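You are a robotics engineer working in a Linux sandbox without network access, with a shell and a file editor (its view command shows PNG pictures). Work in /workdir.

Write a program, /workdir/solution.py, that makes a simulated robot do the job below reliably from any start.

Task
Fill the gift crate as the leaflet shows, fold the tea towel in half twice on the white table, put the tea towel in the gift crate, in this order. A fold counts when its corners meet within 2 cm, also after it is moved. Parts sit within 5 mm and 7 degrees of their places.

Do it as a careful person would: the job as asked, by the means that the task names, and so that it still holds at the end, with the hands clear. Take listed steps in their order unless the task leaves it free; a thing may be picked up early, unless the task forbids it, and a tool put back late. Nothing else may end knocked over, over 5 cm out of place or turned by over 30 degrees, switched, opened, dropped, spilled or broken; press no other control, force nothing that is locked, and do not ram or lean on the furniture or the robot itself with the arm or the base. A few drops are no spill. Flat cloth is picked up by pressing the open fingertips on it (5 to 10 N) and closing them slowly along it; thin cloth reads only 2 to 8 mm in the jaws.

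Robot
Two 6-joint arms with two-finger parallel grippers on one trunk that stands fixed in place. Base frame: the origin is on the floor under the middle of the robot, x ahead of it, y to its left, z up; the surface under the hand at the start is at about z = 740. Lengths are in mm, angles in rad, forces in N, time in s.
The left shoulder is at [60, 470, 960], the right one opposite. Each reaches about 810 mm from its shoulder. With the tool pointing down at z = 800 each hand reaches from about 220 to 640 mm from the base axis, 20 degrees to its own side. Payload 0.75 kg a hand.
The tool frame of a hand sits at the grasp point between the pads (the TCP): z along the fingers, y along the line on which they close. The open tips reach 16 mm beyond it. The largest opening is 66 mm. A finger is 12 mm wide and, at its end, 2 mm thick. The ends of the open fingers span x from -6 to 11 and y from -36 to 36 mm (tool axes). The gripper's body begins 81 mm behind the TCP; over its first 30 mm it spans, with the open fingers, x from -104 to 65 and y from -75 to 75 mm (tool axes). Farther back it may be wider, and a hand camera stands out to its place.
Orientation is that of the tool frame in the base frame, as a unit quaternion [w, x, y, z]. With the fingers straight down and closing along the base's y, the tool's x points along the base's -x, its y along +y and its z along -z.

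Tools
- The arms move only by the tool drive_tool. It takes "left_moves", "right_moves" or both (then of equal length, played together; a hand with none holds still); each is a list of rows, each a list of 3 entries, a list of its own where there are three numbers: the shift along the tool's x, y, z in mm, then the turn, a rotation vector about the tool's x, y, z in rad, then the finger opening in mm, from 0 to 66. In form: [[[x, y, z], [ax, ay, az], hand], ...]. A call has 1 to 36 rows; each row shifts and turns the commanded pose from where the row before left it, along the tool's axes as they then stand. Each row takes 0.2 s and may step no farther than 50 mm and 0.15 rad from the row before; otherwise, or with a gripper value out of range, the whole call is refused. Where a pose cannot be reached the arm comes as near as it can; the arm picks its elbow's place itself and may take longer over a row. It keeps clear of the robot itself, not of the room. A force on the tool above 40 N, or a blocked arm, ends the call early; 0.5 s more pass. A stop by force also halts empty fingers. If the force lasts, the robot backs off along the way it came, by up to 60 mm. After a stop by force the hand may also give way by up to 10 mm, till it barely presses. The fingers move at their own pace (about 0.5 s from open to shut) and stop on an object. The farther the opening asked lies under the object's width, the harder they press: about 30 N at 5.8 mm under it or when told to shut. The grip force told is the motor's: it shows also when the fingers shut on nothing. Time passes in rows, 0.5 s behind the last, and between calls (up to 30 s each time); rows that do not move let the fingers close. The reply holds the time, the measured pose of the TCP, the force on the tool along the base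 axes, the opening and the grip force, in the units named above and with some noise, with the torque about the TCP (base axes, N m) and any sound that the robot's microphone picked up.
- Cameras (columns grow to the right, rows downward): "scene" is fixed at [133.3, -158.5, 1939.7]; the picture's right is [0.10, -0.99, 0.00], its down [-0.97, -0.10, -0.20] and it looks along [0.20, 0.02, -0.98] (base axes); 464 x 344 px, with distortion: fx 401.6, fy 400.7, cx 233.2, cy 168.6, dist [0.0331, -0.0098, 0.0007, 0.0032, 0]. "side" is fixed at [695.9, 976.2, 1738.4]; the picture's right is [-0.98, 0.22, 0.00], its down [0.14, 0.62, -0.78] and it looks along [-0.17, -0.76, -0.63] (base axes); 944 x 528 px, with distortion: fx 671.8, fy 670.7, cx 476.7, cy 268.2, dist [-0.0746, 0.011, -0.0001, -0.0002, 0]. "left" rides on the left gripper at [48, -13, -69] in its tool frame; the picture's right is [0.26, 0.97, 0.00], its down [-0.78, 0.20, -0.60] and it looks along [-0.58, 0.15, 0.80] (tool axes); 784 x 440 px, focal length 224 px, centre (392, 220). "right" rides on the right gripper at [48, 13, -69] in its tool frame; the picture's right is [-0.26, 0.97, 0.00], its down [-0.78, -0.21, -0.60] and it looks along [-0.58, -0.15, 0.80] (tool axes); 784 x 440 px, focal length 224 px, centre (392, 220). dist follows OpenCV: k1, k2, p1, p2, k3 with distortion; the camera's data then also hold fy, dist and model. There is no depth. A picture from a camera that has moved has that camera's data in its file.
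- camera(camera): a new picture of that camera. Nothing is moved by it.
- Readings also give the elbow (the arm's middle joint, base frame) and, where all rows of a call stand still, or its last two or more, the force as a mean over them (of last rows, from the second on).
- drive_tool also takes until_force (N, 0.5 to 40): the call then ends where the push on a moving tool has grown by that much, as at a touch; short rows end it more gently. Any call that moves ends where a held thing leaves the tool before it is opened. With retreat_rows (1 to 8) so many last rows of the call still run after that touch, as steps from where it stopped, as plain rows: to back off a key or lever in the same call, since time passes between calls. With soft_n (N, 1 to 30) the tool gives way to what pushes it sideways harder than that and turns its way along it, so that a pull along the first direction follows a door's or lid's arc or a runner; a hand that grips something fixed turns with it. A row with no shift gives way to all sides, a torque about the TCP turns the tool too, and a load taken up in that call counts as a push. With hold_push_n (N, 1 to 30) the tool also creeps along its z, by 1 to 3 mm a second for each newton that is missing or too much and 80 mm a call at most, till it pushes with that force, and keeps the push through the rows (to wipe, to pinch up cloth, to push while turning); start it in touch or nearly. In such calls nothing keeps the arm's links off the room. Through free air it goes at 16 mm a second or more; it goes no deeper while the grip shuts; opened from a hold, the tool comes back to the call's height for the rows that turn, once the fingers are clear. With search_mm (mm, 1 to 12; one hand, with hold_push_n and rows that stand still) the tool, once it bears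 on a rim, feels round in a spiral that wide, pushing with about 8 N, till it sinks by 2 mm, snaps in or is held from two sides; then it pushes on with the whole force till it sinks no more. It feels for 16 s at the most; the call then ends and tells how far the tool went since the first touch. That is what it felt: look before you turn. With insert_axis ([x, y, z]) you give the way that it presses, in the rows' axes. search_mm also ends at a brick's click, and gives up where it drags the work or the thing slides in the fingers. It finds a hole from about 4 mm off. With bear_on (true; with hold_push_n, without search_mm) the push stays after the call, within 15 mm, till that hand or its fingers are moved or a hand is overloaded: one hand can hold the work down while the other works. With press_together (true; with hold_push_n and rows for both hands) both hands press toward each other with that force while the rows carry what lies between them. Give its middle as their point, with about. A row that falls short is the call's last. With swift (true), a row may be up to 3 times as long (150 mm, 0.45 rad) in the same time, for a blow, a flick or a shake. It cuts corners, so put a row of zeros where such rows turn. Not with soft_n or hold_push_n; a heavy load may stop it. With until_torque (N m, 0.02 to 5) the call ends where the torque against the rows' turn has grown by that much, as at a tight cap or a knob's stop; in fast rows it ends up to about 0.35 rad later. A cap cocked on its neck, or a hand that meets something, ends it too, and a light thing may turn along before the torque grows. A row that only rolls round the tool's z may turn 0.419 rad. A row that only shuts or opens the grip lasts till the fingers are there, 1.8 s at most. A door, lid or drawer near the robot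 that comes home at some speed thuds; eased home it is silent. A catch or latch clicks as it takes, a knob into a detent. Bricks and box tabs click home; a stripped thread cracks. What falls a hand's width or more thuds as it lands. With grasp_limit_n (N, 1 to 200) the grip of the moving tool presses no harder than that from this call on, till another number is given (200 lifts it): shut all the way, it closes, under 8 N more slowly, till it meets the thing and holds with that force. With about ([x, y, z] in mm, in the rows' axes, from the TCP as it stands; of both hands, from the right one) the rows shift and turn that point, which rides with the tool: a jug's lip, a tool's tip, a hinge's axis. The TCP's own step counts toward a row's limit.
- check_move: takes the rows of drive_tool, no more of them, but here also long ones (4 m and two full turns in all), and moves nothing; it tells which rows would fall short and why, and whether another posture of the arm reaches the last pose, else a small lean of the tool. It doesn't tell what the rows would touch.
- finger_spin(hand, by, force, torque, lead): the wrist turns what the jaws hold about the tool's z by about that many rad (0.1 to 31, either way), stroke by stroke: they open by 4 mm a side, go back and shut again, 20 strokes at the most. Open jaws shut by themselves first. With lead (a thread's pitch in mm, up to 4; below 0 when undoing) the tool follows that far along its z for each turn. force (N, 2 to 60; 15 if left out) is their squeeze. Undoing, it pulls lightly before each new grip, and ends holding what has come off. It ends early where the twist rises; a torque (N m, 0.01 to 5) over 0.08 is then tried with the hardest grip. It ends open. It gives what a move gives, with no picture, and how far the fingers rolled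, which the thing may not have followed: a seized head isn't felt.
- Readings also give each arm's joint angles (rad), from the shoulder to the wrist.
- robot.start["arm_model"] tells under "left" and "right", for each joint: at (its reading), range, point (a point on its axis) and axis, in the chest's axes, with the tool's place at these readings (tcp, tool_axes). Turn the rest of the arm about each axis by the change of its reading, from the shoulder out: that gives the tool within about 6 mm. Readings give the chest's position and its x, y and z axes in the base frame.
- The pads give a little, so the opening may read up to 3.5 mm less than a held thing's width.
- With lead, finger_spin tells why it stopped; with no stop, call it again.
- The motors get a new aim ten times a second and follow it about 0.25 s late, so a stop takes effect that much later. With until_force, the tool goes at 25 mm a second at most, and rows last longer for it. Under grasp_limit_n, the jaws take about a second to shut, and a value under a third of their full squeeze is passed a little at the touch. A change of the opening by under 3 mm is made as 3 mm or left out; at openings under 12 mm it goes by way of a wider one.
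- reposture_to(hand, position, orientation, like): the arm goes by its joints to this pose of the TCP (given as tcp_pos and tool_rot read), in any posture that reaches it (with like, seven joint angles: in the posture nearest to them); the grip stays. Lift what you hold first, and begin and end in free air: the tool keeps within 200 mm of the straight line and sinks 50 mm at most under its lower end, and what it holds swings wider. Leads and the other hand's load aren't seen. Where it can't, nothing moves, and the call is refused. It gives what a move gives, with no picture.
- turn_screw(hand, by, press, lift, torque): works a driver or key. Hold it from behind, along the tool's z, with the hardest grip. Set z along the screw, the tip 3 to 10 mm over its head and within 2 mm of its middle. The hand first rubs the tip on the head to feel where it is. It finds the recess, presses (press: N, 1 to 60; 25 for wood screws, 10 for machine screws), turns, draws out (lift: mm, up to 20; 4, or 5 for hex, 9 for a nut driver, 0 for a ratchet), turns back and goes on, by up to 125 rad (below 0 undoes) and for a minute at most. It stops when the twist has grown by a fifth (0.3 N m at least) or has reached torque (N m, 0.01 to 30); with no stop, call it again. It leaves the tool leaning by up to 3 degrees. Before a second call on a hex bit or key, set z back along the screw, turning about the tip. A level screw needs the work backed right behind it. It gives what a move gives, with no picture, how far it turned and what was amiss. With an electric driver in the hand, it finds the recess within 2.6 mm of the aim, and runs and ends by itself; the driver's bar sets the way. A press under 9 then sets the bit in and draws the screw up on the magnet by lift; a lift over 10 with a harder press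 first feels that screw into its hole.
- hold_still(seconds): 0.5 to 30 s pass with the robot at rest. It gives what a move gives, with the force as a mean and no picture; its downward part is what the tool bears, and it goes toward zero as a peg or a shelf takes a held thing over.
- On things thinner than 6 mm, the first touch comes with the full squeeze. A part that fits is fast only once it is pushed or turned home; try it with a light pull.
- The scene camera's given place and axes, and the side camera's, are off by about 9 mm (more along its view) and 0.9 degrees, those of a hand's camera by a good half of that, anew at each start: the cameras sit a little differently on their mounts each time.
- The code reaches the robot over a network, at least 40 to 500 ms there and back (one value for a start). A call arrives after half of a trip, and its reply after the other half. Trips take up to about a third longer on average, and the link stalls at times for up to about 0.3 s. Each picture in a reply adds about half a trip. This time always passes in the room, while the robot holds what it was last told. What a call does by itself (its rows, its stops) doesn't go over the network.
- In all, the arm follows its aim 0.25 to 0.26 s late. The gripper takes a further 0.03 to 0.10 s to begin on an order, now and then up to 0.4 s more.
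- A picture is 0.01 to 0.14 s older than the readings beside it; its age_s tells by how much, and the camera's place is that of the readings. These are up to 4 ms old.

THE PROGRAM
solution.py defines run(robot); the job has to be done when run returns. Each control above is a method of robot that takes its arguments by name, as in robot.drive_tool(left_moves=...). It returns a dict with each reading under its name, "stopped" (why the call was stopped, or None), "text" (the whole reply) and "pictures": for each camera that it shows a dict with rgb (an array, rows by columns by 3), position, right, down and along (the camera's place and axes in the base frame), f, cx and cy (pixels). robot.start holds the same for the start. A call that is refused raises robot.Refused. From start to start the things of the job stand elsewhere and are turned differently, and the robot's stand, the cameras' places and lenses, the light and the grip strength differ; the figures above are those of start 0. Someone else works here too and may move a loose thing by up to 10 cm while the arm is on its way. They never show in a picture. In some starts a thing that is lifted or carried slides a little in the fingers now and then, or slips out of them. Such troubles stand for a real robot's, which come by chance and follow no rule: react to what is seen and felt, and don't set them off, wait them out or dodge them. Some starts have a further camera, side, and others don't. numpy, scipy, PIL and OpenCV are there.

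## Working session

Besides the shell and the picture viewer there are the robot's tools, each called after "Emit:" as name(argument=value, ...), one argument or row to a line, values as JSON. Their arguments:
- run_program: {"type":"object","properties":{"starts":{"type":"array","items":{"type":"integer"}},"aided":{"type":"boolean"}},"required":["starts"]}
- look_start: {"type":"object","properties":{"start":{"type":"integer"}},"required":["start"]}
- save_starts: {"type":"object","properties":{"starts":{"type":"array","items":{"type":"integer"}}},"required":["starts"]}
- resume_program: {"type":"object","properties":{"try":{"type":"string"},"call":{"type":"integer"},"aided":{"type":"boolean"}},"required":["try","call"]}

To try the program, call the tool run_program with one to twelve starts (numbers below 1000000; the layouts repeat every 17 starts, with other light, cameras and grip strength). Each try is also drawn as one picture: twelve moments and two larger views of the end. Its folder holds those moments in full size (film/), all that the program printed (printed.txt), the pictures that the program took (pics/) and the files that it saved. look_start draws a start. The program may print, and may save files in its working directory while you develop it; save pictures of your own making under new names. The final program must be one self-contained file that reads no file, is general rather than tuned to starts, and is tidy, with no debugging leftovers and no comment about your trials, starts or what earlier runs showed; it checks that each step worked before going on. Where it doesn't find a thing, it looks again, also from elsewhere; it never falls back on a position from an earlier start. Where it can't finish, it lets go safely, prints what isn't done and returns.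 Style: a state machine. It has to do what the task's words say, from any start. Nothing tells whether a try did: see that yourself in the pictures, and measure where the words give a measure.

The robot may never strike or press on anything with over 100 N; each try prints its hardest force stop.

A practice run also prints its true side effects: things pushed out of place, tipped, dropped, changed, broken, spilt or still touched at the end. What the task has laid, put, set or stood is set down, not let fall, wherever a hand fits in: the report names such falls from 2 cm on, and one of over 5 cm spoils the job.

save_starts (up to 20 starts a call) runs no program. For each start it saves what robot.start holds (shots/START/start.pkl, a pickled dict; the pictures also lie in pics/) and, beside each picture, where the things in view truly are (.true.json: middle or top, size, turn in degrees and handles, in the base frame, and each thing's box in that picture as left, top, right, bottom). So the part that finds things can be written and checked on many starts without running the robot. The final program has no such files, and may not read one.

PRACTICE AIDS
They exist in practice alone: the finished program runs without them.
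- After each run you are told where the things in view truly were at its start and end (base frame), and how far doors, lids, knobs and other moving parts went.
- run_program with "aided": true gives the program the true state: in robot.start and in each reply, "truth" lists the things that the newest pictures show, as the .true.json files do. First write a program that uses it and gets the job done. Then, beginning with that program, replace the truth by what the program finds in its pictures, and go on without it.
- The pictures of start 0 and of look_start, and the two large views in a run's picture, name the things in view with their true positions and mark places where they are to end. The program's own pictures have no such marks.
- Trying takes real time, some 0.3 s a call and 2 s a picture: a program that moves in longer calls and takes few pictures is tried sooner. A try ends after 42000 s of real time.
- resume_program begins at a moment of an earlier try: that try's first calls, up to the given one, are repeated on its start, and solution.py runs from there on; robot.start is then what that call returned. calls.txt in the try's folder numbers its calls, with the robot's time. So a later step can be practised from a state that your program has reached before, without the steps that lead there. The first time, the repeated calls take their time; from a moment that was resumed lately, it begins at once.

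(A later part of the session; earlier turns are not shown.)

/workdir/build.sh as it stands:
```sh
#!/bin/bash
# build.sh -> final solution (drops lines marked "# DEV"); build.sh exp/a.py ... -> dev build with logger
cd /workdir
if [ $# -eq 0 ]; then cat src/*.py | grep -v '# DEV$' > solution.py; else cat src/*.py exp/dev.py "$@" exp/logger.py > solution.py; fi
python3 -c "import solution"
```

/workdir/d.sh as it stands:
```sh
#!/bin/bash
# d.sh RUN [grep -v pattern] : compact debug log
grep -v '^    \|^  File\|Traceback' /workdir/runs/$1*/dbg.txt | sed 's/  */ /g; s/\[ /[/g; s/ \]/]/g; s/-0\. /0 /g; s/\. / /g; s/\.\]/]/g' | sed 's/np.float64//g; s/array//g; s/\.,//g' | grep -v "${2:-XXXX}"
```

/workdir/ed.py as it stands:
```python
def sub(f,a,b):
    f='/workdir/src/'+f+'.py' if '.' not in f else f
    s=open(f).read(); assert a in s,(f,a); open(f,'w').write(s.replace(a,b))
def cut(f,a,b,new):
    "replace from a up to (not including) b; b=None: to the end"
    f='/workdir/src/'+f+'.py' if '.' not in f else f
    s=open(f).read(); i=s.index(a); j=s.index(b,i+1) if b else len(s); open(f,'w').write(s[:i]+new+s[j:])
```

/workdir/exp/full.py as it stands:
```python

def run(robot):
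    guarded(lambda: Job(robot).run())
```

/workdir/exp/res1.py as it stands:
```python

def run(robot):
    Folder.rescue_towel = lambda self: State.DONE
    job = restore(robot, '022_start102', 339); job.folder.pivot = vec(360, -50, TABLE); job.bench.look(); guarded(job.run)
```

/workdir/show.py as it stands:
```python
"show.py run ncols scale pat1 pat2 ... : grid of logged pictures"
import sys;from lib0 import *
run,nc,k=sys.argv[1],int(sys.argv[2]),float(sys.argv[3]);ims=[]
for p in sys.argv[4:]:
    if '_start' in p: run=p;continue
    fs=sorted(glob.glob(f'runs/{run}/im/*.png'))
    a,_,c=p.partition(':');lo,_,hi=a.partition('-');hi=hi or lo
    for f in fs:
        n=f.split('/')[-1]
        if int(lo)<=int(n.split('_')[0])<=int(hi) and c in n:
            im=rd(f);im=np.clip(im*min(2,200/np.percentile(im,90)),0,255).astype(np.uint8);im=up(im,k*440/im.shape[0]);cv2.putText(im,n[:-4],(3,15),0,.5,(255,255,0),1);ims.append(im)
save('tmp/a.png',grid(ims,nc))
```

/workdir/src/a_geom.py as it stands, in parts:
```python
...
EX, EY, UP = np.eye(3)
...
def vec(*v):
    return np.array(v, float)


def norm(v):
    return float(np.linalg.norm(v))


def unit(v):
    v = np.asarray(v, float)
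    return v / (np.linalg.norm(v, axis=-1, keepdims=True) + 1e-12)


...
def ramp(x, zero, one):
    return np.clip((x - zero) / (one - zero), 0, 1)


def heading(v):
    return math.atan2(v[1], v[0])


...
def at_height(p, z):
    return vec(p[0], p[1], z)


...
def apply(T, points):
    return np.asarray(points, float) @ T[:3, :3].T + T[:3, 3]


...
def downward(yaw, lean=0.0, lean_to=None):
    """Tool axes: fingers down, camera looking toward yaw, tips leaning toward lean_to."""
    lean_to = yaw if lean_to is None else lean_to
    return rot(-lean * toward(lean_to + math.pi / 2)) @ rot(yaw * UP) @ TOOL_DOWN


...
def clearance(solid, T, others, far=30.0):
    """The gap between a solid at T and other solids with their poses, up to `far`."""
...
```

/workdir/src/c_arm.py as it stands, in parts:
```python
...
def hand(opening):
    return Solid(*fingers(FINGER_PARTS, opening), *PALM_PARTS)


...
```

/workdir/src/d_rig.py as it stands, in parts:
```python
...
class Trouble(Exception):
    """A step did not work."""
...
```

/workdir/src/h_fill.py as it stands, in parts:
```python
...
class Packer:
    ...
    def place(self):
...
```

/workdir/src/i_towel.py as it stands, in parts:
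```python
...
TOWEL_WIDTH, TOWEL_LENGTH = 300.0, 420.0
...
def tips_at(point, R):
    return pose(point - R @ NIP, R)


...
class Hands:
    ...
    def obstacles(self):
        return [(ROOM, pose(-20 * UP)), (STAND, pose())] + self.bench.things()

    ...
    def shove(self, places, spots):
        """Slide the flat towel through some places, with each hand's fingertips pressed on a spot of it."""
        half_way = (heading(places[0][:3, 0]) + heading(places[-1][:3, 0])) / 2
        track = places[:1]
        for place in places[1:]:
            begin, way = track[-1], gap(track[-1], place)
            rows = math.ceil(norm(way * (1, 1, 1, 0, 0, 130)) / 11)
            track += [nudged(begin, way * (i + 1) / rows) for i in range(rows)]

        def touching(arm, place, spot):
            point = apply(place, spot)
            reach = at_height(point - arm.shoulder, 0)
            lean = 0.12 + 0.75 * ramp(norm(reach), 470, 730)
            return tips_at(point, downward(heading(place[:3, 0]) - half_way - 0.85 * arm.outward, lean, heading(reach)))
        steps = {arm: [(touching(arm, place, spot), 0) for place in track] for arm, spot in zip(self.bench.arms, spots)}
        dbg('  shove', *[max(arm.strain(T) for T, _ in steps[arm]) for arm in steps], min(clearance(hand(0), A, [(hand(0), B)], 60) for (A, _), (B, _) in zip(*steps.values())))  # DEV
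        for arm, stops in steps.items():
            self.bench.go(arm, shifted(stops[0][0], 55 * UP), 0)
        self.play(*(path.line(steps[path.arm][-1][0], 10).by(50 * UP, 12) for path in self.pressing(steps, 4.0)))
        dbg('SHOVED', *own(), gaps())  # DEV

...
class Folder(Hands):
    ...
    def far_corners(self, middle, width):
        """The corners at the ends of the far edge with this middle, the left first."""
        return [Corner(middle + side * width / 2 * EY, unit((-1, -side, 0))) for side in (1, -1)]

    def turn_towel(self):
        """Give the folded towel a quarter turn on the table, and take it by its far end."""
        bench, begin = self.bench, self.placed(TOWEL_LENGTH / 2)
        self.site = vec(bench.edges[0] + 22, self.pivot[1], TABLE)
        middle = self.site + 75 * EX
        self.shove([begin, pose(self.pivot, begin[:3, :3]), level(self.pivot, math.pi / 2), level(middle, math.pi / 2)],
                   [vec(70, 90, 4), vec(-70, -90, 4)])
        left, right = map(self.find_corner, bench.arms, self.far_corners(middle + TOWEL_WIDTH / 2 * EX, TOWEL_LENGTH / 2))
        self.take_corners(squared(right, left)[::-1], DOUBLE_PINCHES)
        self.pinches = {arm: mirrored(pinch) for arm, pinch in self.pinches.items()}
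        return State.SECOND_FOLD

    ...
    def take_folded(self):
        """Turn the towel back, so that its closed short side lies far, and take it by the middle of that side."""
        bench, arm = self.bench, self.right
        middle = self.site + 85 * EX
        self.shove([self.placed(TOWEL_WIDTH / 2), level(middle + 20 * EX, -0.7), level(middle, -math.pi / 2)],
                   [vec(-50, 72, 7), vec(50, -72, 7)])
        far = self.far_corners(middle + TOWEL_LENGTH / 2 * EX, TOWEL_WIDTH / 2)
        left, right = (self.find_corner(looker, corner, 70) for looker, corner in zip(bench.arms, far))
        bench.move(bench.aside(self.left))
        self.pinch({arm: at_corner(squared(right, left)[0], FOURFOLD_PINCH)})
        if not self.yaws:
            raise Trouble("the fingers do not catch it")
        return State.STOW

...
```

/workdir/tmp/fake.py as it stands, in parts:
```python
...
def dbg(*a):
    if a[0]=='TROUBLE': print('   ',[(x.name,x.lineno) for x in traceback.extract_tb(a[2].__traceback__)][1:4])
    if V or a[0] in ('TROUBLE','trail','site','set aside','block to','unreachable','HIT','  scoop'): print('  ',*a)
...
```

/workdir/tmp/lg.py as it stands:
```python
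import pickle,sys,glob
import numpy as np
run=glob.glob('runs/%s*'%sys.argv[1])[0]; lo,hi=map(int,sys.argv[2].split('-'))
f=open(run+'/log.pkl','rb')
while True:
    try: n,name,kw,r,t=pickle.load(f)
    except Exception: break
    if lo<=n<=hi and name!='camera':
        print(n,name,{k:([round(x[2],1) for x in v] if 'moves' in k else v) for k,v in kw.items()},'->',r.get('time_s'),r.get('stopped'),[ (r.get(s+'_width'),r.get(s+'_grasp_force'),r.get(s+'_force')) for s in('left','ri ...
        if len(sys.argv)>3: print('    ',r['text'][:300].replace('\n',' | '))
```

```bash
cd /workdir; cat > tmp/e.py <<'EOF'
from ed import *
f='src/i_towel.py'
sub(f,"far = self.far_corners(middle + TOWEL_LENGTH / 2 * EX, TOWEL_WIDTH / 2)","far = self.far_corners(middle + TOWEL_LENGTH / 4 * EX, TOWEL_WIDTH / 2)")
cut(f,"        half_way = (heading(places[0]","        track = places[:1]","")
cut(f,"        def touching(arm, place, spot):","        dbg('  shove'",'''        def touching(arm, place, spot, yaw):
            point = apply(place, spot)
            reach = at_height(point - arm.shoulder, 0)
            lean = 0.12 + 0.75 * ramp(norm(reach), 470, 730)
            return tips_at(point, downward(heading(place[:3, 0]) + yaw, lean, heading(reach)))

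        def tours(arm, spot):
            for yaw in np.arange(16) * math.pi / 8:
                poses = [touching(arm, place, spot, yaw) for place in track]
                yield max(map(arm.strain, poses)), poses
        for (strain, left), (more, right) in sorted(itertools.product(*map(tours, self.bench.arms, spots)),
                                                    key=lambda pair: pair[0][0] + pair[1][0]):
            if strain + more == math.inf:
                raise Trouble("the hands cannot get there")
            if all(clearance(hand(0), A, [(hand(0), B)]) > 24 for A, B in zip(left, right)):
                break
        steps = {self.left: [(T, 0) for T in left], self.right: [(T, 0) for T in right]}
''')
EOF
cat ed.py; PYTHONPATH=. python3 tmp/e.py; sed -n '/def shove/,/def stretch/p' src/i_towel.py; ./build.sh exp/full.py; python3 tmp/fake.py -t -v 0 | tail -42 | cut -c1-170
```

```text
def sub(f,a,b):
    f='/workdir/src/'+f+'.py' if '.' not in f else f
    s=open(f).read(); assert a in s,(f,a); open(f,'w').write(s.replace(a,b))
def cut(f,a,b,new):
    "replace from a up to (not including) b; b=None: to the end"
    f='/workdir/src/'+f+'.py' if '.' not in f else f
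    s=open(f).read(); i=s.index(a); j=s.index(b,i+1) if b else len(s); open(f,'w').write(s[:i]+new+s[j:])
    def shove(self, places, spots):
        """Slide the flat towel through some places, with each hand's fingertips pressed on a spot of it."""
        track = places[:1]
        for place in places[1:]:
            begin, way = track[-1], gap(track[-1], place)
            rows = math.ceil(norm(way * (1, 1, 1, 0, 0, 130)) / 11)
            track += [nudged(begin, way * (i + 1) / rows) for i in range(rows)]

        def touching(arm, place, spot, yaw):
            point = apply(place, spot)
            reach = at_height(point - arm.shoulder, 0)
            lean = 0.12 + 0.75 * ramp(norm(reach), 470, 730)
            return tips_at(point, downward(heading(place[:3, 0]) + yaw, lean, heading(reach)))

        def tours(arm, spot):
            for yaw in np.arange(16) * math.pi / 8:
                poses = [touching(arm, place, spot, yaw) for place in track]
                yield max(map(arm.strain, poses)), poses
        for (strain, left), (more, right) in sorted(itertools.product(*map(tours, self.bench.arms, spots)),
                                                    key=lambda pair: pair[0][0] + pair[1][0]):
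            if strain + more == math.inf:
                raise Trouble("the hands cannot get there")
            if all(clearance(hand(0), A, [(hand(0), B)]) > 24 for A, B in zip(left, right)):
                break
        steps = {self.left: [(T, 0) for T in left], self.right: [(T, 0) for T in right]}
        dbg('  shove', *[max(arm.strain(T) for T, _ in steps[arm]) for arm in steps], min(clearance(hand(0), A, [(hand(0), B)], 60) for (A, _), (B, _) in zip(*steps.values())))  # DEV
        for arm, stops in steps.items():
            self.bench.go(arm, shifted(stops[0][0], 55 * UP), 0)
        self.play(*(path.line(steps[path.arm][-1][0], 10).by(50 * UP, 12) for path in self.pressing(steps, 4.0)))
        dbg('SHOVED', *own(), gaps())  # DEV

    def stretch(self, most):
   == TAKE_FOLDED
     shove 0.39204506877893397 0.1817869261893099 25.059889350367335
      off [-0.  0.  0. -0.  0.  0.] [-0.  0.  0.  0. -0. -0.]
   SHOVED [0. 0. 0.] 0
     aim ('right', array([394., -55., 744.]), 90, 7)
      off [-0.  0.  0.  0. -0.  0.]
     hit right 6 19 -1 [418. -54. 748.] []
     hit right 7 19 -5 [416. -56. 744.] []
     hit right 8 19 -5 [414. -56. 744.] []
     hit right 9 19 -5 [412. -56. 744.] []
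     hit right 10 19 -5 [410. -56. 744.] []
     hit right 11 19 -5 [409. -56. 744.] []
     hit right 12 19 -5 [407. -56. 744.] []
     hit right 13 19 -5 [405. -56. 744.] []
     hit right 14 19 -5 [403. -56. 744.] []
     hit right 15 19 -5 [402. -56. 744.] []
     hit right 16 19 -5 [400. -56. 743.] []
     hit right 17 19 -4 [398. -56. 744.] []
     hit right 18 19 -2 [394. -56. 745.] []
   HIT TAKE_FOLDED -5 None
     pressed (2, 0.1, array([ -3.,  -7., -16.]), 1) [0. 0. 0.]
     lifted [2] [0. 0. 0.]
   == STOW
     drew [2] [ 304.  -95. 1054.] | [0. 0. 0.]
   HUNG 0
     drew [2] [ 468. -308.  996.] | [0. 0. 0.]
     drew [2] [ 466. -433.  866.] | [0. 0. 0.]
   HALF 0
     drew [2] [ 464. -545.  758.] | [0. 0. 0.]
   LAID 0
   STOWED [ 469.  443. -740.] 0
   == INSPECT
   inspect 1 [ 469.34  443.26 -740.  ] [ 469.34  443.26 -740.  ] [0, 0, 0, 0, 0, 0, 0]
   == RETURN_BLOCK
   block to [405. 265. 740.]
   pick block left [ 3. -0.  8.]/30/w44
      off [-0.  0.  0. -0.  0.  0.]
      off [ 0. -0.  0.  0. -0.  0.]
     closed 44 [ 0.  0. -0.  0. -0. -0.]
      off [-0.  0.  0. -0. -0.  0.]
The crate is filled, and the folded towel lies in it.
0 DONE sim 277 cpu 9
```

```bash
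cd /workdir; python3 tmp/fake.py -t -v 0 | grep -v '     hit' | sed -n '/FIRST_FOLD/,/TAKE_FOLDED/p' | cut -c1-170; ./build.sh exp/res1.py
```

```text
   == FIRST_FOLD
     drew [2, 2] [355. 229. 795.] [355. -29. 795.] | [0. 0. 0.]
     aim ('left', array([328., 229., 742.]), -90, 7) ('right', array([328., -29., 743.]), 90, 14)
     aim ('left', array([310., 229., 742.]), -90, 7) ('right', array([310., -29., 743.]), 90, 14)
      off [ 0.  0.  0.  0. -0.  0.] [ 0. -0.  0.  0. -0. -0.]
     opened [ 0.  0. -0.  0.  0. -0.] [ 0.  0.  0. -0.  0.  0.] [0. 0. 0.] 0
   FOLDED [0. 0. 0.] 0
     sides [210.0, 300.0]
   == TURN_TOWEL
     shove 0.32130171607160174 0.19341281276232372 33.545098108065766
      off [-0.  0.  0.  0.  0.  0.] [-0. -0.  0. -0.  0. -0.]
   HIT TURN_TOWEL -4 None
   SHOVED [0. 0. 0.] 0
     route left [296, 205, 217, 209, 55, 17]
     aim ('left', array([433.,  25., 744.]), -90, 28) ('right', array([ 433., -127.,  744.]), 90, 21)
      off [ 0. -0. -0. -0. -0. -0.] [-0.  0.  0.  0.  0. -0.]
   HIT TURN_TOWEL -5 None
     pressed (2, 0.1, array([ -4.,   8., -19.]), 0) (2, 0.1, array([ -4.,  -5., -15.]), 1) [0. 0. 0.]
     lifted [2, 2] [0. 0. 0.]
   == SECOND_FOLD
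     drew [2, 2] [458.  26. 848.] [ 458. -126.  848.] | [0. 0. 0.]
     laid 216.0 107.5994497926316 -5.0
     drew [2, 2] [337.  26. 795.] [ 337. -126.  795.] | [0. 0. 0.]
     aim ('left', array([299.,  22., 744.]), -90, 21) ('right', array([ 299., -124.,  744.]), 101, 28)
     aim ('left', array([281.,  22., 744.]), -90, 14) ('right', array([ 281., -124.,  745.]), 101, 34)
      off [ 0.  0.  0.  0. -0.  0.] [ 0. -0.  0.  0.  0. -0.]
     set [ 0.  0.  0.  0. -0.  0.] [ 0. -0.  0.  0.  0. -0.] [0. 0. 0.] 0
   FOLDED [0. 0. 0.] 0
     sides [150.0, 204.0]
   == TAKE_FOLDED
```

Emit:
resume_program(
  try="022_start102",
  call=339,
  aided=true,
)

```text
start 102: the program ran to its end; ended at 664 s after 26 calls; force stops 0; side effects: tea towel is still touched; picture: runs/042_start102/film.png
truly, at the start (base frame, mm): gift crate middle [435.0, -477.0, 760.0], turned 89.0 degrees; crate divider middle [405.0, 265.0, 767.0], turned -156.0 degrees; rhubarb sauce jar middle [480.0, -222.0, 768.0], turned 139.0 degrees; chia jam jar middle [489.0, -75.0, 768.0], turned 174.0 degrees; maple syrup jar middle [676.0, -356.0, 768.0], turned -68.0 degrees; chutney jar middle [568.0, -186.0, 768.0], turned 53.0 degrees; jam spoon middle [516.0, 164.0, 804.0], turned -68.0 degrees; syrup dipper middle [537.0, 112.0, 800.0], turned -68.0 degrees; tea towel middle [377.0, 31.0, 761.0], its own corners [[489.0, 39.0, 741.0], [388.0, 41.0, 741.0], [265.0, -34.0, 741.0], [336.0, 56.0, 791.0]], 18% lying open; white table top [530.0, -100.0, 740.0], turned 90.0 degrees; gift crate top [465.0, -477.0, 746.0], turned -91.0 degrees; slotted block middle [405.0, 265.0, 749.0], turned -66.0 degrees
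truly, at the end (base frame, mm): gift crate middle [434.0, -483.0, 760.0], turned 90.0 degrees; crate divider middle [366.0, -484.0, 767.0], turned 90.0 degrees; rhubarb sauce jar middle [334.0, -550.0, 774.0], turned 112.0 degrees; chia jam jar middle [333.0, -496.0, 774.0], turned -5.0 degrees; maple syrup jar middle [335.0, -441.0, 774.0], turned 143.0 degrees; chutney jar middle [335.0, -385.0, 774.0], turned -21.0 degrees; jam spoon middle [347.0, -590.0, 798.0], turned 90.0 degrees; syrup dipper middle [318.0, -590.0, 795.0], turned -138.0 degrees; tea towel middle [338.0, -54.0, 742.0], its own corners [[476.0, -155.0, 741.0], [191.0, -151.0, 738.0], [199.0, -157.0, 739.0], [480.0, -152.0, 745.0]], 50% lying open; white table top [530.0, -100.0, 740.0], turned 90.0 degrees; gift crate top [464.0, -483.0, 746.0], turned -90.0 degrees; spoon holder middle [527.0, 139.0, 760.0], turned -69.0 degrees; slotted block middle [405.0, 265.0, 749.0], turned -65.0 degrees; gift crate leaflet middle [739.0, -25.0, 873.0], turned -90.0 degrees
truly, parts that move: light switch rocker turns from -7 (shut) to 7 (open) degrees: 7 at the start, 7 to 7 on the way, 7 at the end
began 10:24:40
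The crate is filled, and the folded towel lies in it.
ended 10:32:22 real 462 cpu 3 sim 662.5
```

```bash
cd /workdir; ./d.sh 042 ' off \|route' | cut -c1-260
```

```text
[1 624s] == FIRST_FOLD
[2 628s] drew [2.0, 1.4] [357 157 800] [357 -64 804] | [252 -100 741] [272 192 746] [344 174 781] [344 -80 783]
[2 628s] aim ('left', ([331 164 742]), -93, 7) ('right', ([311 -82 743]), 87, 14)
[4 630s] corner left True [272 190] -46 0 true [0 2 5]
[5 630s] corner right True [255 -103] 43 3 true [-3 3 1]
[5 630s] aim ('left', ([313 163 742]), -93, 7) ('right', ([292 -84 743]), 87, 14)
[10 636s] opened [7.9 -3.4 4.3 -0.7 -0.4 -0.1] [5.3 1.7 3.7 0.7 -0.5 0] [252 -101 741] [280 192 745] [275 187 743] [254 -94 744] [7, 7, 294, 281, 288, 287]
[13 638s] FOLDED [251 -101 741] [278 192 744] [273 187 743] [254 -102 744] [4, 7, 294, 289, 288, 294]
[15 642s] sides [211.41432189941406, 305.4031982421875]
[15 642s] == TURN_TOWEL
[15 642s] shove 0.2 0.07 33.12
[21 661s] STOP left hand out of reach, approached as far as the arm can: row 3 (row 3: the arm would meet the robot's body; short by 8.0 mm and 0.0 rad)
[23 662s] TROUBLE TURN_TOWEL it is out of reach
[26 662s] == RESCUE_TOWEL
```

```bash
cd /workdir; cat > tmp/e.py <<'EOF'
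from ed import *
f='src/i_towel.py'
sub(f,'''            lean = 0.12 + 0.75 * ramp(norm(reach), 470, 730)
            return tips_at(point, downward(heading(place[:3, 0]) + yaw, lean, heading(reach)))
''','''            lean = (0.12 + 0.75 * ramp(norm(reach), 470, 730)) * unit(reach) - 0.3 * ramp(point[0], 310, 240) * EX
            return tips_at(point, downward(heading(place[:3, 0]) + yaw, norm(lean), heading(lean)))
''')
sub(f,'''                yield max(map(arm.strain, poses)), poses
        for (strain, left), (more, right) in sorted(itertools.product(*map(tours, self.bench.arms, spots)),
                                                    key=lambda pair: pair[0][0] + pair[1][0]):
            if strain + more == math.inf:
                raise Trouble("the hands cannot get there")
            if all(clearance(hand(0), A, [(hand(0), B)]) > 24 for A, B in zip(left, right)):
                break
''','''                strain = max(map(arm.strain, poses))
                if strain < math.inf and all(clearance(hand(0), T, self.obstacles()) > 14 for T in poses):
                    yield strain, poses
        for (_, left), (_, right) in sorted(itertools.product(*map(tours, self.bench.arms, spots)),
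                                            key=lambda pair: pair[0][0] + pair[1][0]):
            if all(clearance(hand(0), A, [(hand(0), B)]) > 24 for A, B in zip(left, right)):
                break
        else:
            raise Trouble("the hands cannot get there")
''')
sub(f,"middle = self.site + 75 * EX","middle = self.site + 80 * EX")
sub(f,"[vec(70, 90, 4), vec(-70, -90, 4)]","[vec(70, 80, 4), vec(-70, -90, 4)]")
EOF
PYTHONPATH=. python3 tmp/e.py; ./build.sh exp/full.py; python3 tmp/fake.py -t -v 0 | grep -v '     hit' | sed -n '/TURN_TOWEL/,/INSPECT/p' | cut -c1-170; ./build.sh exp/res1.py; grep -n 'STAND\|^ROOM' src/e_models.py src/f_plan.py | head
```

```text
   == TURN_TOWEL
     shove 0.37705832087064484 0.17965862658566012 32.359196673359186
      off [-0.  0.  0.  0.  0. -0.] [-0.  0.  0. -0.  0. -0.]
   SHOVED [0. 0. 0.] 0
     route left [197, 195, 110, 62, 15, 17]
     aim ('left', array([438.,  25., 744.]), -90, 28) ('right', array([ 438., -127.,  744.]), 90, 21)
      off [ 0.  0. -0. -0. -0.  0.] [-0. -0. -0. -0.  0.  0.]
   HIT TURN_TOWEL -6 None
     pressed (2, 0.1, array([ -5.,   8., -19.]), 0) (2, 0.1, array([ -4.,  -5., -15.]), 1) [0. 0. 0.]
     lifted [2, 2] [0. 0. 0.]
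   == SECOND_FOLD
     drew [2, 2] [458.  26. 848.] [ 458. -126.  848.] | [0. 0. 0.]
     laid 216.0 107.5994497926316 -5.0
     drew [2, 2] [337.  26. 795.] [ 337. -126.  795.] | [0. 0. 0.]
     aim ('left', array([299.,  22., 744.]), -90, 21) ('right', array([ 299., -124.,  744.]), 101, 28)
     aim ('left', array([281.,  22., 744.]), -90, 14) ('right', array([ 281., -124.,  745.]), 101, 34)
      off [ 0.  0.  0.  0. -0.  0.] [ 0. -0.  0.  0.  0. -0.]
     set [ 0.  0.  0.  0. -0.  0.] [ 0. -0.  0.  0.  0. -0.] [0. 0. 0.] 0
   FOLDED [0. 0. 0.] 0
     sides [150.0, 204.0]
   == TAKE_FOLDED
     shove 0.4693310347258497 0.08042529913394705 25.92396582674059
      off [-0.  0.  0.  0. -0.  0.] [-0.  0.  0.  0. -0.  0.]
   SHOVED [0. 0. 0.] 0
     aim ('right', array([394., -55., 744.]), 90, 7)
      off [-0.  0.  0.  0. -0.  0.]
   HIT TAKE_FOLDED -5 None
     pressed (2, 0.1, array([ -3.,  -7., -16.]), 1) [0. 0. 0.]
     lifted [2] [0. 0. 0.]
   == STOW
     drew [2] [ 304.  -95. 1054.] | [0. 0. 0.]
   HUNG 0
     drew [2] [ 468. -308.  996.] | [0. 0. 0.]
     drew [2] [ 466. -433.  866.] | [0. 0. 0.]
   HALF 0
     drew [2] [ 464. -545.  758.] | [0. 0. 0.]
   LAID 0
   STOWED [ 469.  443. -740.] 0
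   == INSPECT
src/f_plan.py:62:ROOM = Solid(box((100, -1100, 600), (900, 600, TABLE)), box((-200, -800, 600), (160, 800, 852)),
src/f_plan.py:64:STAND = Solid(box((-200, -800, 600), (165, 800, 865)))
```

Emit:
resume_program(
  try="022_start102",
  call=339,
  aided=true,
)

```text
start 102: the program ran to its end; ended at 706 s after 53 calls; force stops 0; side effects: none; picture: runs/043_start102/film.png
truly, at the start (base frame, mm): gift crate middle [435.0, -477.0, 760.0], turned 89.0 degrees; crate divider middle [405.0, 265.0, 767.0], turned -156.0 degrees; rhubarb sauce jar middle [480.0, -222.0, 768.0], turned 139.0 degrees; chia jam jar middle [489.0, -75.0, 768.0], turned 174.0 degrees; maple syrup jar middle [676.0, -356.0, 768.0], turned -68.0 degrees; chutney jar middle [568.0, -186.0, 768.0], turned 53.0 degrees; jam spoon middle [516.0, 164.0, 804.0], turned -68.0 degrees; syrup dipper middle [537.0, 112.0, 800.0], turned -68.0 degrees; tea towel middle [377.0, 31.0, 761.0], its own corners [[489.0, 39.0, 741.0], [388.0, 41.0, 741.0], [265.0, -34.0, 741.0], [336.0, 56.0, 791.0]], 18% lying open; white table top [530.0, -100.0, 740.0], turned 90.0 degrees; gift crate top [465.0, -477.0, 746.0], turned -91.0 degrees; slotted block middle [405.0, 265.0, 749.0], turned -66.0 degrees
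truly, at the end (base frame, mm): gift crate middle [434.0, -483.0, 760.0], turned 90.0 degrees; crate divider middle [366.0, -484.0, 767.0], turned 90.0 degrees; rhubarb sauce jar middle [334.0, -550.0, 774.0], turned 112.0 degrees; chia jam jar middle [333.0, -496.0, 774.0], turned -5.0 degrees; maple syrup jar middle [335.0, -441.0, 774.0], turned 143.0 degrees; chutney jar middle [335.0, -385.0, 774.0], turned -21.0 degrees; jam spoon middle [347.0, -590.0, 798.0], turned 90.0 degrees; syrup dipper middle [318.0, -590.0, 795.0], turned -138.0 degrees; tea towel middle [298.0, -51.0, 748.0], its own corners [[395.0, -51.0, 741.0], [225.0, -155.0, 745.0], [242.0, -166.0, 741.0], [231.0, -145.0, 763.0]], 27% lying open; white table top [530.0, -100.0, 740.0], turned 90.0 degrees; gift crate top [464.0, -483.0, 746.0], turned -90.0 degrees
truly, parts that move: light switch rocker turns from -7 (shut) to 7 (open) degrees: 7 at the start, 7 to 7 on the way, 7 at the end
began 10:37:39
The crate is filled, and the folded towel lies in it.
ended 10:54:25 real 1006 cpu 5 sim 704.5
```

```bash
cd /workdir; ./d.sh 043 ' off \|route' | cut -c1-260
```

```text
[1 624s] == FIRST_FOLD
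[2 628s] drew [2.0, 1.4] [357 157 800] [356 -64 804] | [252 -100 741] [272 192 746] [345 175 780] [344 -79 783]
[2 628s] aim ('left', ([331 164 742]), -93, 7) ('right', ([311 -82 743]), 87, 14)
[4 630s] corner left True [272 190] -46 0 true [0 2 5]
[5 630s] corner right True [255 -102] 43 3 true [-3 2 1]
[5 630s] aim ('left', ([313 163 742]), -93, 7) ('right', ([292 -84 743]), 87, 14)
[10 636s] opened [8 -3.3 4.3 -0.8 -0.6 -0.2] [3.7 2.6 3.7 0.6 -0.6 0.1] [251 -100 741] [281 192 742] [275 187 744] [252 -94 744] [6, 8, 293, 281, 288, 287]
[13 639s] FOLDED [251 -100 741] [278 192 743] [272 187 743] [252 -102 744] [3, 7, 293, 289, 287, 295]
[15 642s] sides [211.58058166503906, 307.085693359375]
[15 642s] == TURN_TOWEL
[15 642s] shove 0.24 0.06 31.9
[21 663s] SHOVED [463 -164 741] [192 -145 715] [198 -155 724] [468 -161 744] [6, 14, 272, 270, 265, 277]
[23 666s] corner left True [485 43] -140 3 true [-17 -204 4]
[25 669s] corner right True [471 -165] 129 9 true [-3 4 4]
[25 669s] aim ('left', ([449 15 744]), -82, 28) ('right', ([439 -135 744]), 86, 21)
[30 680s] pressed (9.6, 32.3, ([5 0 -0]), 5) (7.2, 6.1, ([6 2 -0]), 7) [455 -145 741] [191 -145 716] [197 -155 724] [453 -150 748]
[31 682s] STOP stopped in row 3 (right hand): the held thing left the tool; the commanded pose is now the measured one
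[32 683s] STOP stopped in row 1 (right hand): the held thing left the tool; the commanded pose is now the measured one
[35 685s] lifted [6.0, 2.2] [472 -160 741] [191 -146 714] [196 -157 723] [434 -150 787]
[35 685s] == SECOND_FOLD
[36 688s] drew [6.0, 2.2] [456 22 851] [454 -124 848] | [512 -98 741] [227 -150 745] [243 -161 741] [451 -141 861]
[37 688s] laid 216.0 107.6 13.0
[37 688s] corner None True [224 45] -42 7 true [3 -195 5]
[37 688s] corner None True [230 -153] 43 10 true [-3 3 5]
[38 691s] drew [6.0, 2.2] [320 17 801] [319 -127 799] | [458 -52 741] [227 -150 745] [243 -161 741] [316 -142 812]
[38 691s] aim ('left', ([277 16 744]), -100, 21) ('right', ([281 -123 745]), 103, 34)
[40 693s] corner left True [217 40] -45 4 true [10 -190 5]
[41 693s] corner right True [227 -153] 37 12 true [0 3 5]
[41 693s] aim ('left', ([253 12 744]), -99, 21) ('right', ([259 -123 745]), 104, 34)
[45 697s] set [2.8 -0.7 1.4 -0.3 -0.1 0.5] [-1.3 0 0 -0.1 0.4 0.5] [398 -52 741] [224 -154 745] [241 -165 741] [259 -141 759] [166, 20, 201, 34, 193, 39]
[48 700s] FOLDED [395 -51 741] [225 -155 745] [242 -166 741] [231 -145 763] [190, 20, 199, 32, 191, 21]
[50 704s] sides [184.5646514892578, 207.39877319335938]
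[50 704s] TROUBLE SECOND_FOLD the fold is not even
[53 704s] == RESCUE_TOWEL
```

```bash
cd /workdir; python3 tmp/lg.py 043_start102 26-35; python3 show.py 043_start102 3 0.62 22-53
```

```text
26 drive_tool {'right_moves': [48.0, 48.0, 48.0, 48.0, 48.0], 'swift': True} -> 671.0 None [(65.6, 0.1, [-0.3, -0.6, 2.3]), (47.6, 0.0, [-4.3, -3.1, 1.9])]
27 drive_tool {'left_moves': [48.0, 48.0, 48.0, 48.0, 48.0], 'swift': True} -> 672.8 None [(47.6, 0.1, [-4.5, 4.5, 1.0]), (47.6, 0.0, [-3.2, -2.5, 1.2])]
28 drive_tool {'left_moves': [48.0, 48.0, 48.0], 'right_moves': [48.0, 48.0, 48.0]} -> 674.1 None [(47.6, 0.0, [0.5, -1.0, 2.3]), (47.6, 0.0, [0.4, 1.1, 2.5])]
29 drive_tool {'left_moves': [48.0], 'right_moves': [48.0]} -> 675.0 None [(47.6, 0.0, [0.3, -1.1, 2.3]), (47.6, 0.1, [0.2, -0.5, 1.0])]
30 drive_tool {'left_moves': [48.0, 48.0, 48.0, 48.0, 48.0, 48.0, 48.0, 48.0, 48.0, 48.0, 44.0, 40.0, 36.0, 32.0, 28.0, 24.0, 20.0, 16.0, 0.0], 'right_moves': [48.0, 48.0, 48.0, 48.0, 48.0, 48.0, 48.0, 48.0, 44.0, 40.0, 36.0, 32.0, 28.0, 24.0, 20.0, 16.0, 0.0, 0.0, 0.0]} -> 679.6 None [(9.6, 32.3, [7.5, -6.4, 5.0]), (7.2, 6.1, [4.5, 3.9, 7.3])]
31 drive_tool {'left_moves': [0.0, 0.0, 0.0, 4.0, 0.0, 0.0, 0.0, 0.0], 'right_moves': [0.0, 0.0, 4.0, 0.0, 0.0, 0.0, 0.0, 0.0]} -> 681.7 stopped in row 3 (right hand): the held thing left the tool; the commanded pose is now the measured one [(8.4, 27.7, [1.3, -1.9, 0.9]), (4.8, 0.1, [-2.0, -1.7, 0.8])]
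32 drive_tool {'left_moves': [0.0, 4.0, 0.0, 0.0, 0.0, 0.0], 'right_moves': [4.0, 0.0, 0.0, 0.0, 0.0, 0.0]} -> 682.9 stopped in row 1 (right hand): the held thing left the tool; the commanded pose is now the measured one [(8.4, 28.2, [2.0, -1.3, 1.1]), (2.4, 27.6, [-2.8, -2.1, 1.5])]
33 drive_tool {'left_moves': [0.0, 4.0, 0.0, 0.0, 0.0, 0.0], 'right_moves': [4.0, 0.0, 0.0, 0.0, 0.0, 0.0]} -> 685.4 None [(6.0, 33.1, [3.6, -4.1, -2.8]), (2.2, 33.0, [0.1, 0.6, -3.6])]
```

View /workdir/tmp/a.png

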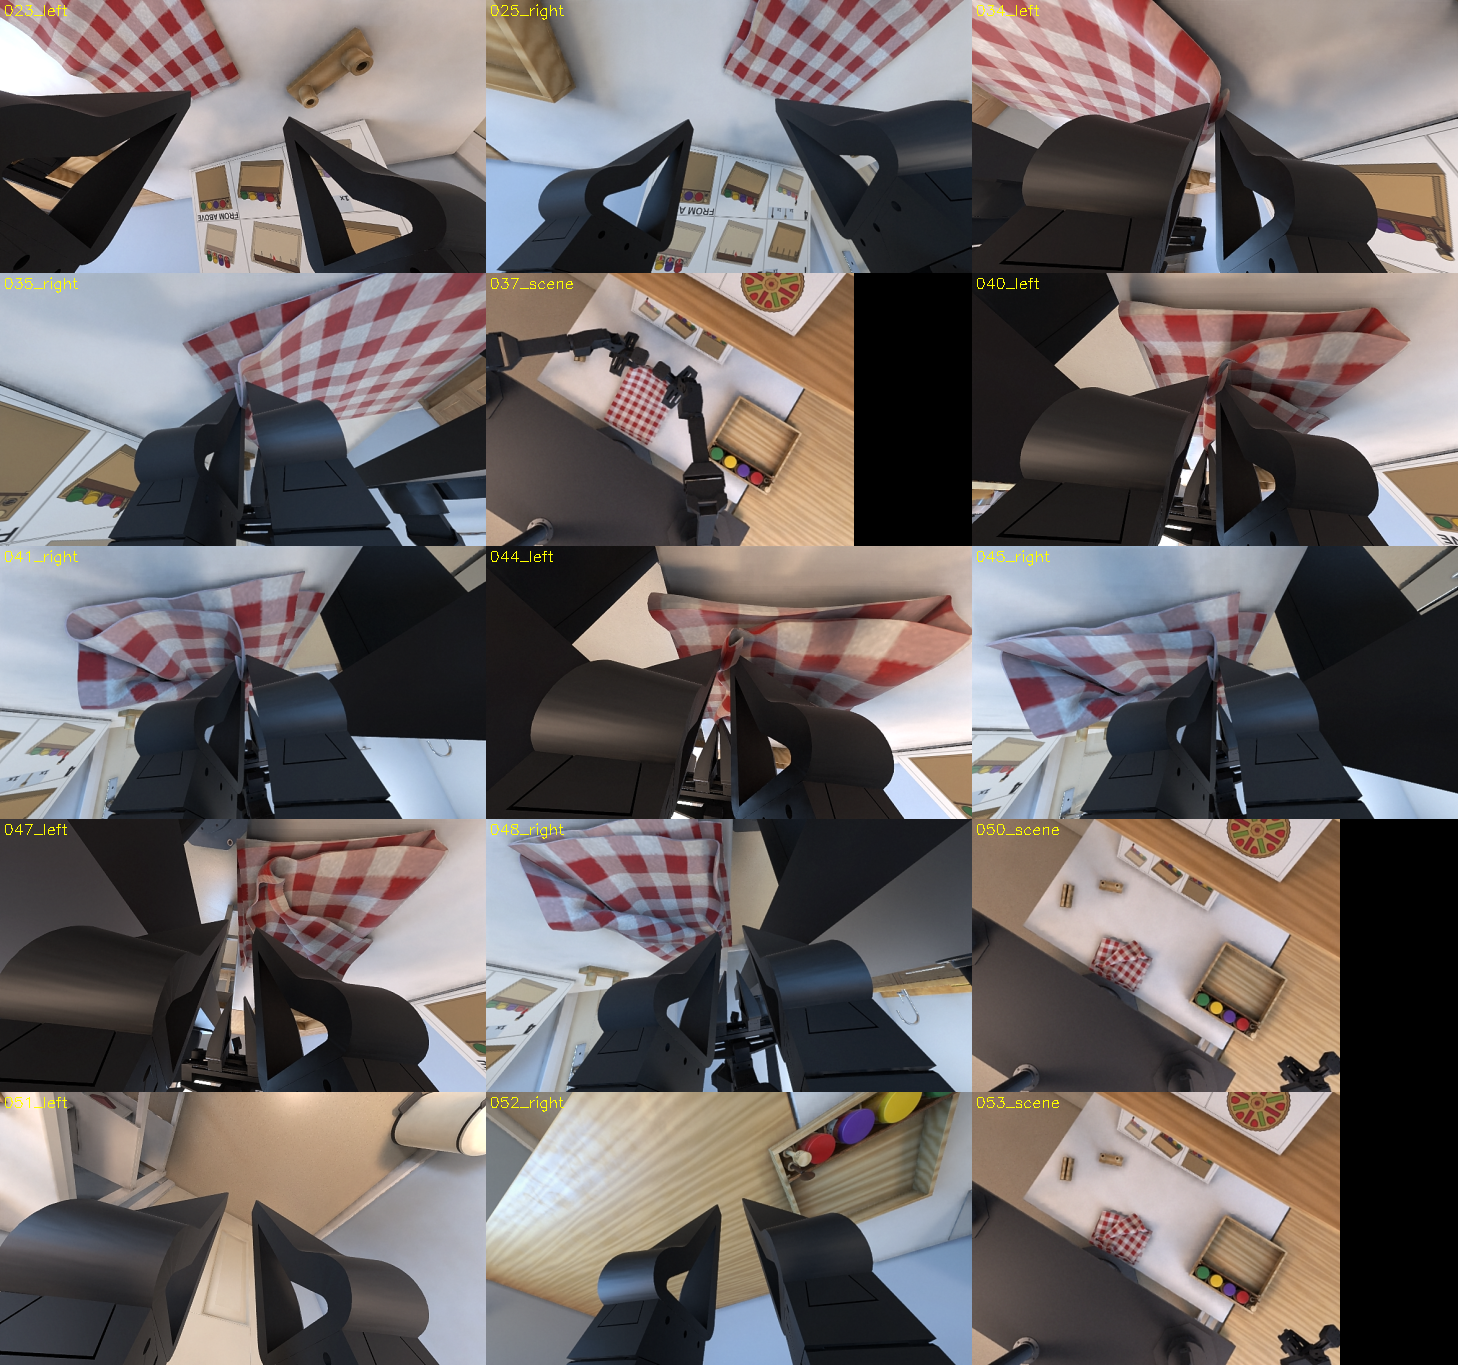

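```bash
cd /workdir; cat tmp/lg.py; python3 tmp/lg.py 043_start102 28-33 v | cut -c1-420; ./d.sh 041 ' off \|route' | cut -c1-240 | sed -n 8,30p; cat exp/q7.py
```

```text
import pickle,sys,glob
import numpy as np
run=glob.glob('runs/%s*'%sys.argv[1])[0]; lo,hi=map(int,sys.argv[2].split('-'))
f=open(run+'/log.pkl','rb')
while True:
    try: n,name,kw,r,t=pickle.load(f)
    except Exception: break
    if lo<=n<=hi and name!='camera':
        print(n,name,{k:([round(x[2],1) for x in v] if 'moves' in k else v) for k,v in kw.items()},'->',r.get('time_s'),r.get('stopped'),[ (r.get(s+'_width'),r.get(s+'_grasp_force'),r.get(s+'_force')) for s in('left','right')])
        if len(sys.argv)>3: print('    ',r['text'][:300].replace('\n',' | '))
28 drive_tool {'left_moves': [48.0, 48.0, 48.0], 'right_moves': [48.0, 48.0, 48.0]} -> 674.1 None [(47.6, 0.0, [0.5, -1.0, 2.3]), (47.6, 0.0, [0.4, 1.1, 2.5])]
     time_s: 674.1 | left_tcp_pos: [476.6, 19.5, 786.4] | left_tool_rot: [0.161, 0.653, 0.718, -0.178] | left_force: [0.5, -1.0, 2.3] | left_moment: [0.08, 0.06, -0.03] | left_width: 47.6 | left_grasp_force: 0.0 | left_joint angles: [0.709, 0.937, 0.0, 1.068, 0.483, 0.867, -1.035] | left_elbow: [270.1, 290.2, 1089.0] | ri
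29 drive_tool {'left_moves': [48.0], 'right_moves': [48.0]} -> 675.0 None [(47.6, 0.0, [0.3, -1.1, 2.3]), (47.6, 0.1, [0.2, -0.5, 1.0])]
     time_s: 675.0 | left_tcp_pos: [475.1, 21.9, 777.7] | left_tool_rot: [0.154, 0.651, 0.722, -0.177] | left_force: [0.3, -1.1, 2.3] | left_moment: [-0.04, 0.06, -0.01] | left_width: 47.6 | left_grasp_force: 0.0 | left_joint angles: [0.709, 0.951, 0.0, 1.07, 0.478, 0.866, -1.028] | left_elbow: [271.9, 288.9, 1086.0] | ri
30 drive_tool {'left_moves': [48.0, 48.0, 48.0, 48.0, 48.0, 48.0, 48.0, 48.0, 48.0, 48.0, 44.0, 40.0, 36.0, 32.0, 28.0, 24.0, 20.0, 16.0, 0.0], 'right_moves': [48.0, 48.0, 48.0, 48.0, 48.0, 48.0, 48.0, 48.0, 44.0, 40.0, 36.0, 32.0, 28.0, 24.0, 20.0, 16.0, 0.0, 0.0, 0.0]} -> 679.6 None [(9.6, 32.3, [7.5, -6.4, 5.0]), (7.2, 6.1, [4.5, 3.9, 7.3])]
     time_s: 679.6 | left_tcp_pos: [456.5, 19.0, 758.4] | left_tool_rot: [0.158, 0.64, 0.724, -0.203] | left_force: [7.5, -6.4, 5.0] | left_moment: [0.02, 0.1, -0.04] | left_width: 9.6 | left_grasp_force: 32.3 | left_joint angles: [0.717, 0.946, 0.0, 1.171, 0.593, 0.782, -1.107] | left_elbow: [269.0, 287.1, 1087.0] | righ
31 drive_tool {'left_moves': [0.0, 0.0, 0.0, 4.0, 0.0, 0.0, 0.0, 0.0], 'right_moves': [0.0, 0.0, 4.0, 0.0, 0.0, 0.0, 0.0, 0.0]} -> 681.7 stopped in row 3 (right hand): the held thing left the tool; the commanded pose is now the measured one [(8.4, 27.7, [1.3, -1.9, 0.9]), (4.8, 0.1, [-2.0, -1.7, 0.8])]
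     time_s: 681.7 | left_tcp_pos: [452.3, 18.0, 758.9] | left_tool_rot: [0.165, 0.654, 0.72, -0.165] | left_force: [1.3, -1.9, 0.9] | left_moment: [0.06, 0.11, -0.03] | left_width: 8.4 | left_grasp_force: 27.7 | left_joint angles: [0.75, 0.92, 0.0, 1.203, 0.492, 0.733, -1.047] | left_elbow: [261.2, 283.1, 1093.9] | right
32 drive_tool {'left_moves': [0.0, 4.0, 0.0, 0.0, 0.0, 0.0], 'right_moves': [4.0, 0.0, 0.0, 0.0, 0.0, 0.0]} -> 682.9 stopped in row 1 (right hand): the held thing left the tool; the commanded pose is now the measured one [(8.4, 28.2, [2.0, -1.3, 1.1]), (2.4, 27.6, [-2.8, -2.1, 1.5])]
     time_s: 682.9 | left_tcp_pos: [452.2, 18.1, 758.9] | left_tool_rot: [0.164, 0.652, 0.722, -0.164] | left_force: [2.0, -1.3, 1.1] | left_moment: [0.02, 0.13, -0.02] | left_width: 8.4 | left_grasp_force: 28.2 | left_joint angles: [0.75, 0.92, 0.0, 1.203, 0.489, 0.731, -1.038] | left_elbow: [261.1, 282.1, 1094.0] | righ
33 drive_tool {'left_moves': [0.0, 4.0, 0.0, 0.0, 0.0, 0.0], 'right_moves': [4.0, 0.0, 0.0, 0.0, 0.0, 0.0]} -> 685.4 None [(6.0, 33.1, [3.6, -4.1, -2.8]), (2.2, 33.0, [0.1, 0.6, -3.6])]
     time_s: 685.4 | left_tcp_pos: [451.1, 17.4, 789.2] | left_tool_rot: [0.165, 0.656, 0.718, -0.164] | left_force: [3.6, -4.1, -2.8] | left_moment: [-0.06, -0.01, 0.09] | left_width: 6.0 | left_grasp_force: 33.1 | left_joint angles: [0.754, 0.86, 0.0, 1.208, 0.463, 0.778, -1.012] | left_elbow: [254.0, 287.9, 1111.0] | r
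[13 639s] FOLDED [251 -100 741] [278 193 743] [274 187 743] [254 -102 744] [4, 7, 294, 289, 287, 295]
[15 642s] sides [211.5299072265625, 306.8323669433594]
[15 642s] == TURN_TOWEL
[15 642s] shove [(1.9), (0.3), (1.6), 99, 99, 99]
[15 642s] shove [(0.6), (1.3), 99, 99, 99, 99]
[21 661s] shoved (([7.8, 3.4, 0.3, -0.4, -0.5, 1.3]), ([-1.7, 5.8, 6.6])) (([0.9, -1.7, -0.7, 0.6, 0.3, -0.6]), ([-5.2, -3.8, 7.9])) [543 -194 741] [249 -166 744] [257 -171 742] [546 -191 744] [5, 9, 295, 289, 286, 298]
[24 666s] TURNED [543 -194 741] [250 -167 744] [258 -172 742] [547 -191 744] [5, 9, 294, 289, 285, 297]
[26 670s] corner left True [271 28] -50 7 true [-21 -195 4]
[28 673s] corner right True [256 -172] 41 5 true [2 0 2]
[28 673s] aim ('left', ([303 -4 744]), -94, 28) ('right', ([292 -146 744]), 86, 21)
[33 683s] pressed (7.0, 9.7, ([-8 -5 -0]), 10) (2.8, 11.1, ([-6 5 -0]), 11) [540 -185 741] [278 -148 767] [277 -159 767] [543 -181 744]
[36 686s] lifted [4.2, 2.4] [539 -185 741] [286 -152 799] [288 -164 799] [543 -181 744]
[37 690s] drew [4.2, 2.4] [213 16 848] [211 -127 849] | [419 -167 741] [205 -133 872] [208 -145 873] [423 -163 744]
[38 690s] far 433.0
[38 690s] corner None True [437 38] -140 6 true [-14 -201 4]
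[38 690s] corner None True [424 -168] 129 8 true [-5 1 1]
[39 693s] drew [4.2, 2.4] [345 6 801] [344 -135 802] | [419 -168 741] [338 -144 824] [339 -157 824] [423 -163 744]
[39 693s] aim ('left', ([383 11 744]), -94, 28) ('right', ([374 -137 744]), 86, 21)
[41 695s] corner left True [443 39] -136 5 true [-18 -202 4]
[42 695s] corner right True [427 -170] 125 8 true [-2 7 4]
[42 695s] aim ('left', ([407 12 744]), -94, 28) ('right', ([396 -140 744]), 86, 21)
[42 695s] aim ('left', ([407 12 744]), -94, 28) ('right', ([396 -140 744]), 86, 21)
[47 702s] opened [1 -1.6 3.3 -0.2 0.1 -0] [-0.7 3.4 3.9 0.5 -0.2 -0.3] [437 -167 741] [389 -142 773] [430 -170 744] [445 -162 744] [9, 57, 62, 17, 8, 66]

def slide(f, arm, points, step=14):
    path = Path(arm)
    for p in points: path.line(tips_at(p, arm.goal[:3, :3]), step)
    f.play(path); dbg('  slid', arm.width, tips(arm).round(), '|', *own(), gaps())
def shove(f, places, spots):
    b = f.bench; steps = {}
    places = [nudged(A, s * gap(A, B)) for A, B in zip(places, places[1:]) for s in np.linspace(0, 1, math.ceil(norm(gap(A, B) * (1, 1, 1, 0, 0, 130)) / 9), endpoint=False)] + places[-1:]
    mean = (heading(places[0][:3, 0]) + heading(places[-1][:3, 0])) / 2
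    for arm, spot in zip(b.arms, spots):
        options = []
        for lean in (0.15, 0.3, 0.45, 0.6, 0.75, 0.9):
            poses = []
            for T in places:
                p = apply(T, spot); way = heading(p - arm.shoulder)
                poses.append(tips_at(p, downward(heading(T[:3, 0]) - mean - 0.85 * arm.outward, lean, way)))
            options.append((max(map(arm.strain, poses)) + 3 * abs(lean - 0.3), poses))
        steps[arm] = [(T, 0) for T in cheapest(options)[1]]; dbg('  shove', [round(min(o[0], 99), 1) for o in options])
    for arm in steps: b.go(arm, shifted(steps[arm][0][0], 55 * UP), 0)
    f.play(*f.pressing(steps, 4.0))
    dbg('  shoved', *[(g6(gap(steps[arm][-1][0], arm.pose)), arm.force) for arm in steps], *own(), gaps())
    f.play(*(Path(arm).line(steps[arm][-1][0], 10).by(50 * UP, 12) for arm in steps))
def page(f):
    b = f.bench
    left, right = f.corners
    yaw = heading(left.inward + right.inward); c = (left.tip + right.tip) / 2 + 105 * toward(yaw)
    end = vec(f.site[0] + 150, -80, TABLE)
    shove(f, [level(c, yaw), level(vec(c[0] + 20, -80, TABLE), yaw + 0.2), level(end, math.pi / 2)], [vec(70, 90, 4), vec(-70, -90, 4)])
    b.park(); b.look(); dbg('TURNED', *own(), gaps())
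    near_ = squared(*(f.find_corner(arm, Corner(end + (-150, 105 * arm.outward, 0), unit((1, -arm.outward, 0))), 70) for arm in b.arms))
    P = Pinch(vec(30, 34, 0), [0], 48, -EY, 1.6), Pinch(vec(34, 28, 0), [math.pi / 2], 48, -EX, 1.6)
    f.take_corners(near_, P)
    y = -80 - f.site[1] + 25
    f.draw(f.abreast(0, y - 15, 50), f.abreast(-45, y, 110), step=14, steady=0.4)
    view = b.look(); x = np.percentile(f.patch(view)[:, 0], 99.5); dbg('  far', x)
    x = np.clip(x, 400, 500)
    far = [f.corner_in(view, Corner(vec(x, f.site[1] + y + 105 * arm.outward, TABLE), unit((-1, -arm.outward, 0))), 50)[0] for arm in b.arms]
    def sq(far): return squared(far[1], far[0])[::-1]
    far = sq(far); m = (far[0].tip + far[1].tip) / 2 - f.site
    f.pinches = {arm: mirrored(p)._replace(yaws=np.add(mirrored(p).yaws, math.pi * (1 - 1))) for arm, p in f.pinches.items()}
    f.draw(f.abreast(m[0] - 150, m[1], 108), f.abreast(m[0] - 85, m[1], 60), step=14, steady=0.4)
    f.hover(f.aim(f.meeting(far, 18)))
    seen = [f.corner_in(b.look(arm), corner, 22) for arm, corner in zip(b.arms, far)]
    f.corners = far = sq([close if clear else rough for (close, clear), rough in zip(seen, far)])
    pinches = f.meeting(far); goals = f.aim(pinches)
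    f.unpinch(pinches)
    for z in (13, 9):
        way = {arm: pinches[arm].away for arm in goals}
        f.play(*(Path(arm).open(0).line(shifted(T, -25 * way[arm] + 45 * UP), 20).line(shifted(T, -25 * way[arm] + z * UP), 10).by(65 * way[arm], 7).by(50 * UP, 15) for arm, T in goals.items()))
        [b.look(arm) for arm in goals]; dbg('BRUSHED', *own(), gaps())
        if max(gaps() or [0]) < 15: break
    b.move(b.aside(f.left))
    return State.STOW
def stow(f):
    b, arm = f.bench, f.right
    stack = f.find_corner(arm, f.corners[1], 70)._replace(inward=f.corners[1].inward)
    p = Pinch(vec(38, 62, 0), [-math.pi / 2], 54, -EX, 4.0, [0.25])
    f.pinch({arm: at_corner(stack, p)})
    middle, ahead = apply(b.crate, (0, (Crate.SLOT - 3 - Crate.INNER) / 2, 0)), b.crate[:3, 0]
    ahead = ahead * np.sign(ahead @ (-1, -2, 0)); t = tips(arm)
    slide(f, arm, [t + (0, 20, 60), t + (0, 60, 160), t + (0, 60, 260)], 18)
    b.peek(f.left, tips(arm) - 90 * UP, 380, lean=0.9); b.look(arm)
    f.yaws[arm] = heading(ahead) + math.pi / 2
    middle = middle + 13 * toward(f.yaws[arm])
    ahead = -ahead
    f.draw([middle - 90 * ahead + 300 * UP], [middle - 100 * ahead + 230 * UP], step=22, rest=3, steady=0.25)
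    b.look(f.left)
    slide(f, arm, [middle + s * ahead + z * UP for s, z in ((-100, 185), (-40, 160), (35, 100), (70, 50), (76, 24))])
    b.look(arm)
    f.play(Path(arm).line(tips_at(middle + 76 * ahead + 18 * UP, arm.goal[:3, :3])).open(14).by(5 * ahead).open(26).by(6 * ahead).wait(1).by(20 * UP + 8 * ahead, 6).by(40 * UP, 15))
    f.yaws = {}
    b.peek(arm, apply(b.crate, (0, -30, 0)), 260); dbg('STOWED', *apply(inv(b.crate), own()).round(), gaps())
    return State.DONE
def run(robot):
    Folder.rescue_towel = lambda self: State.DONE
    Folder.turn_towel, Folder.stow = page, stow
    job = restore(robot, '022_start102', 339); job.bench.look(); guarded(job.run)
```

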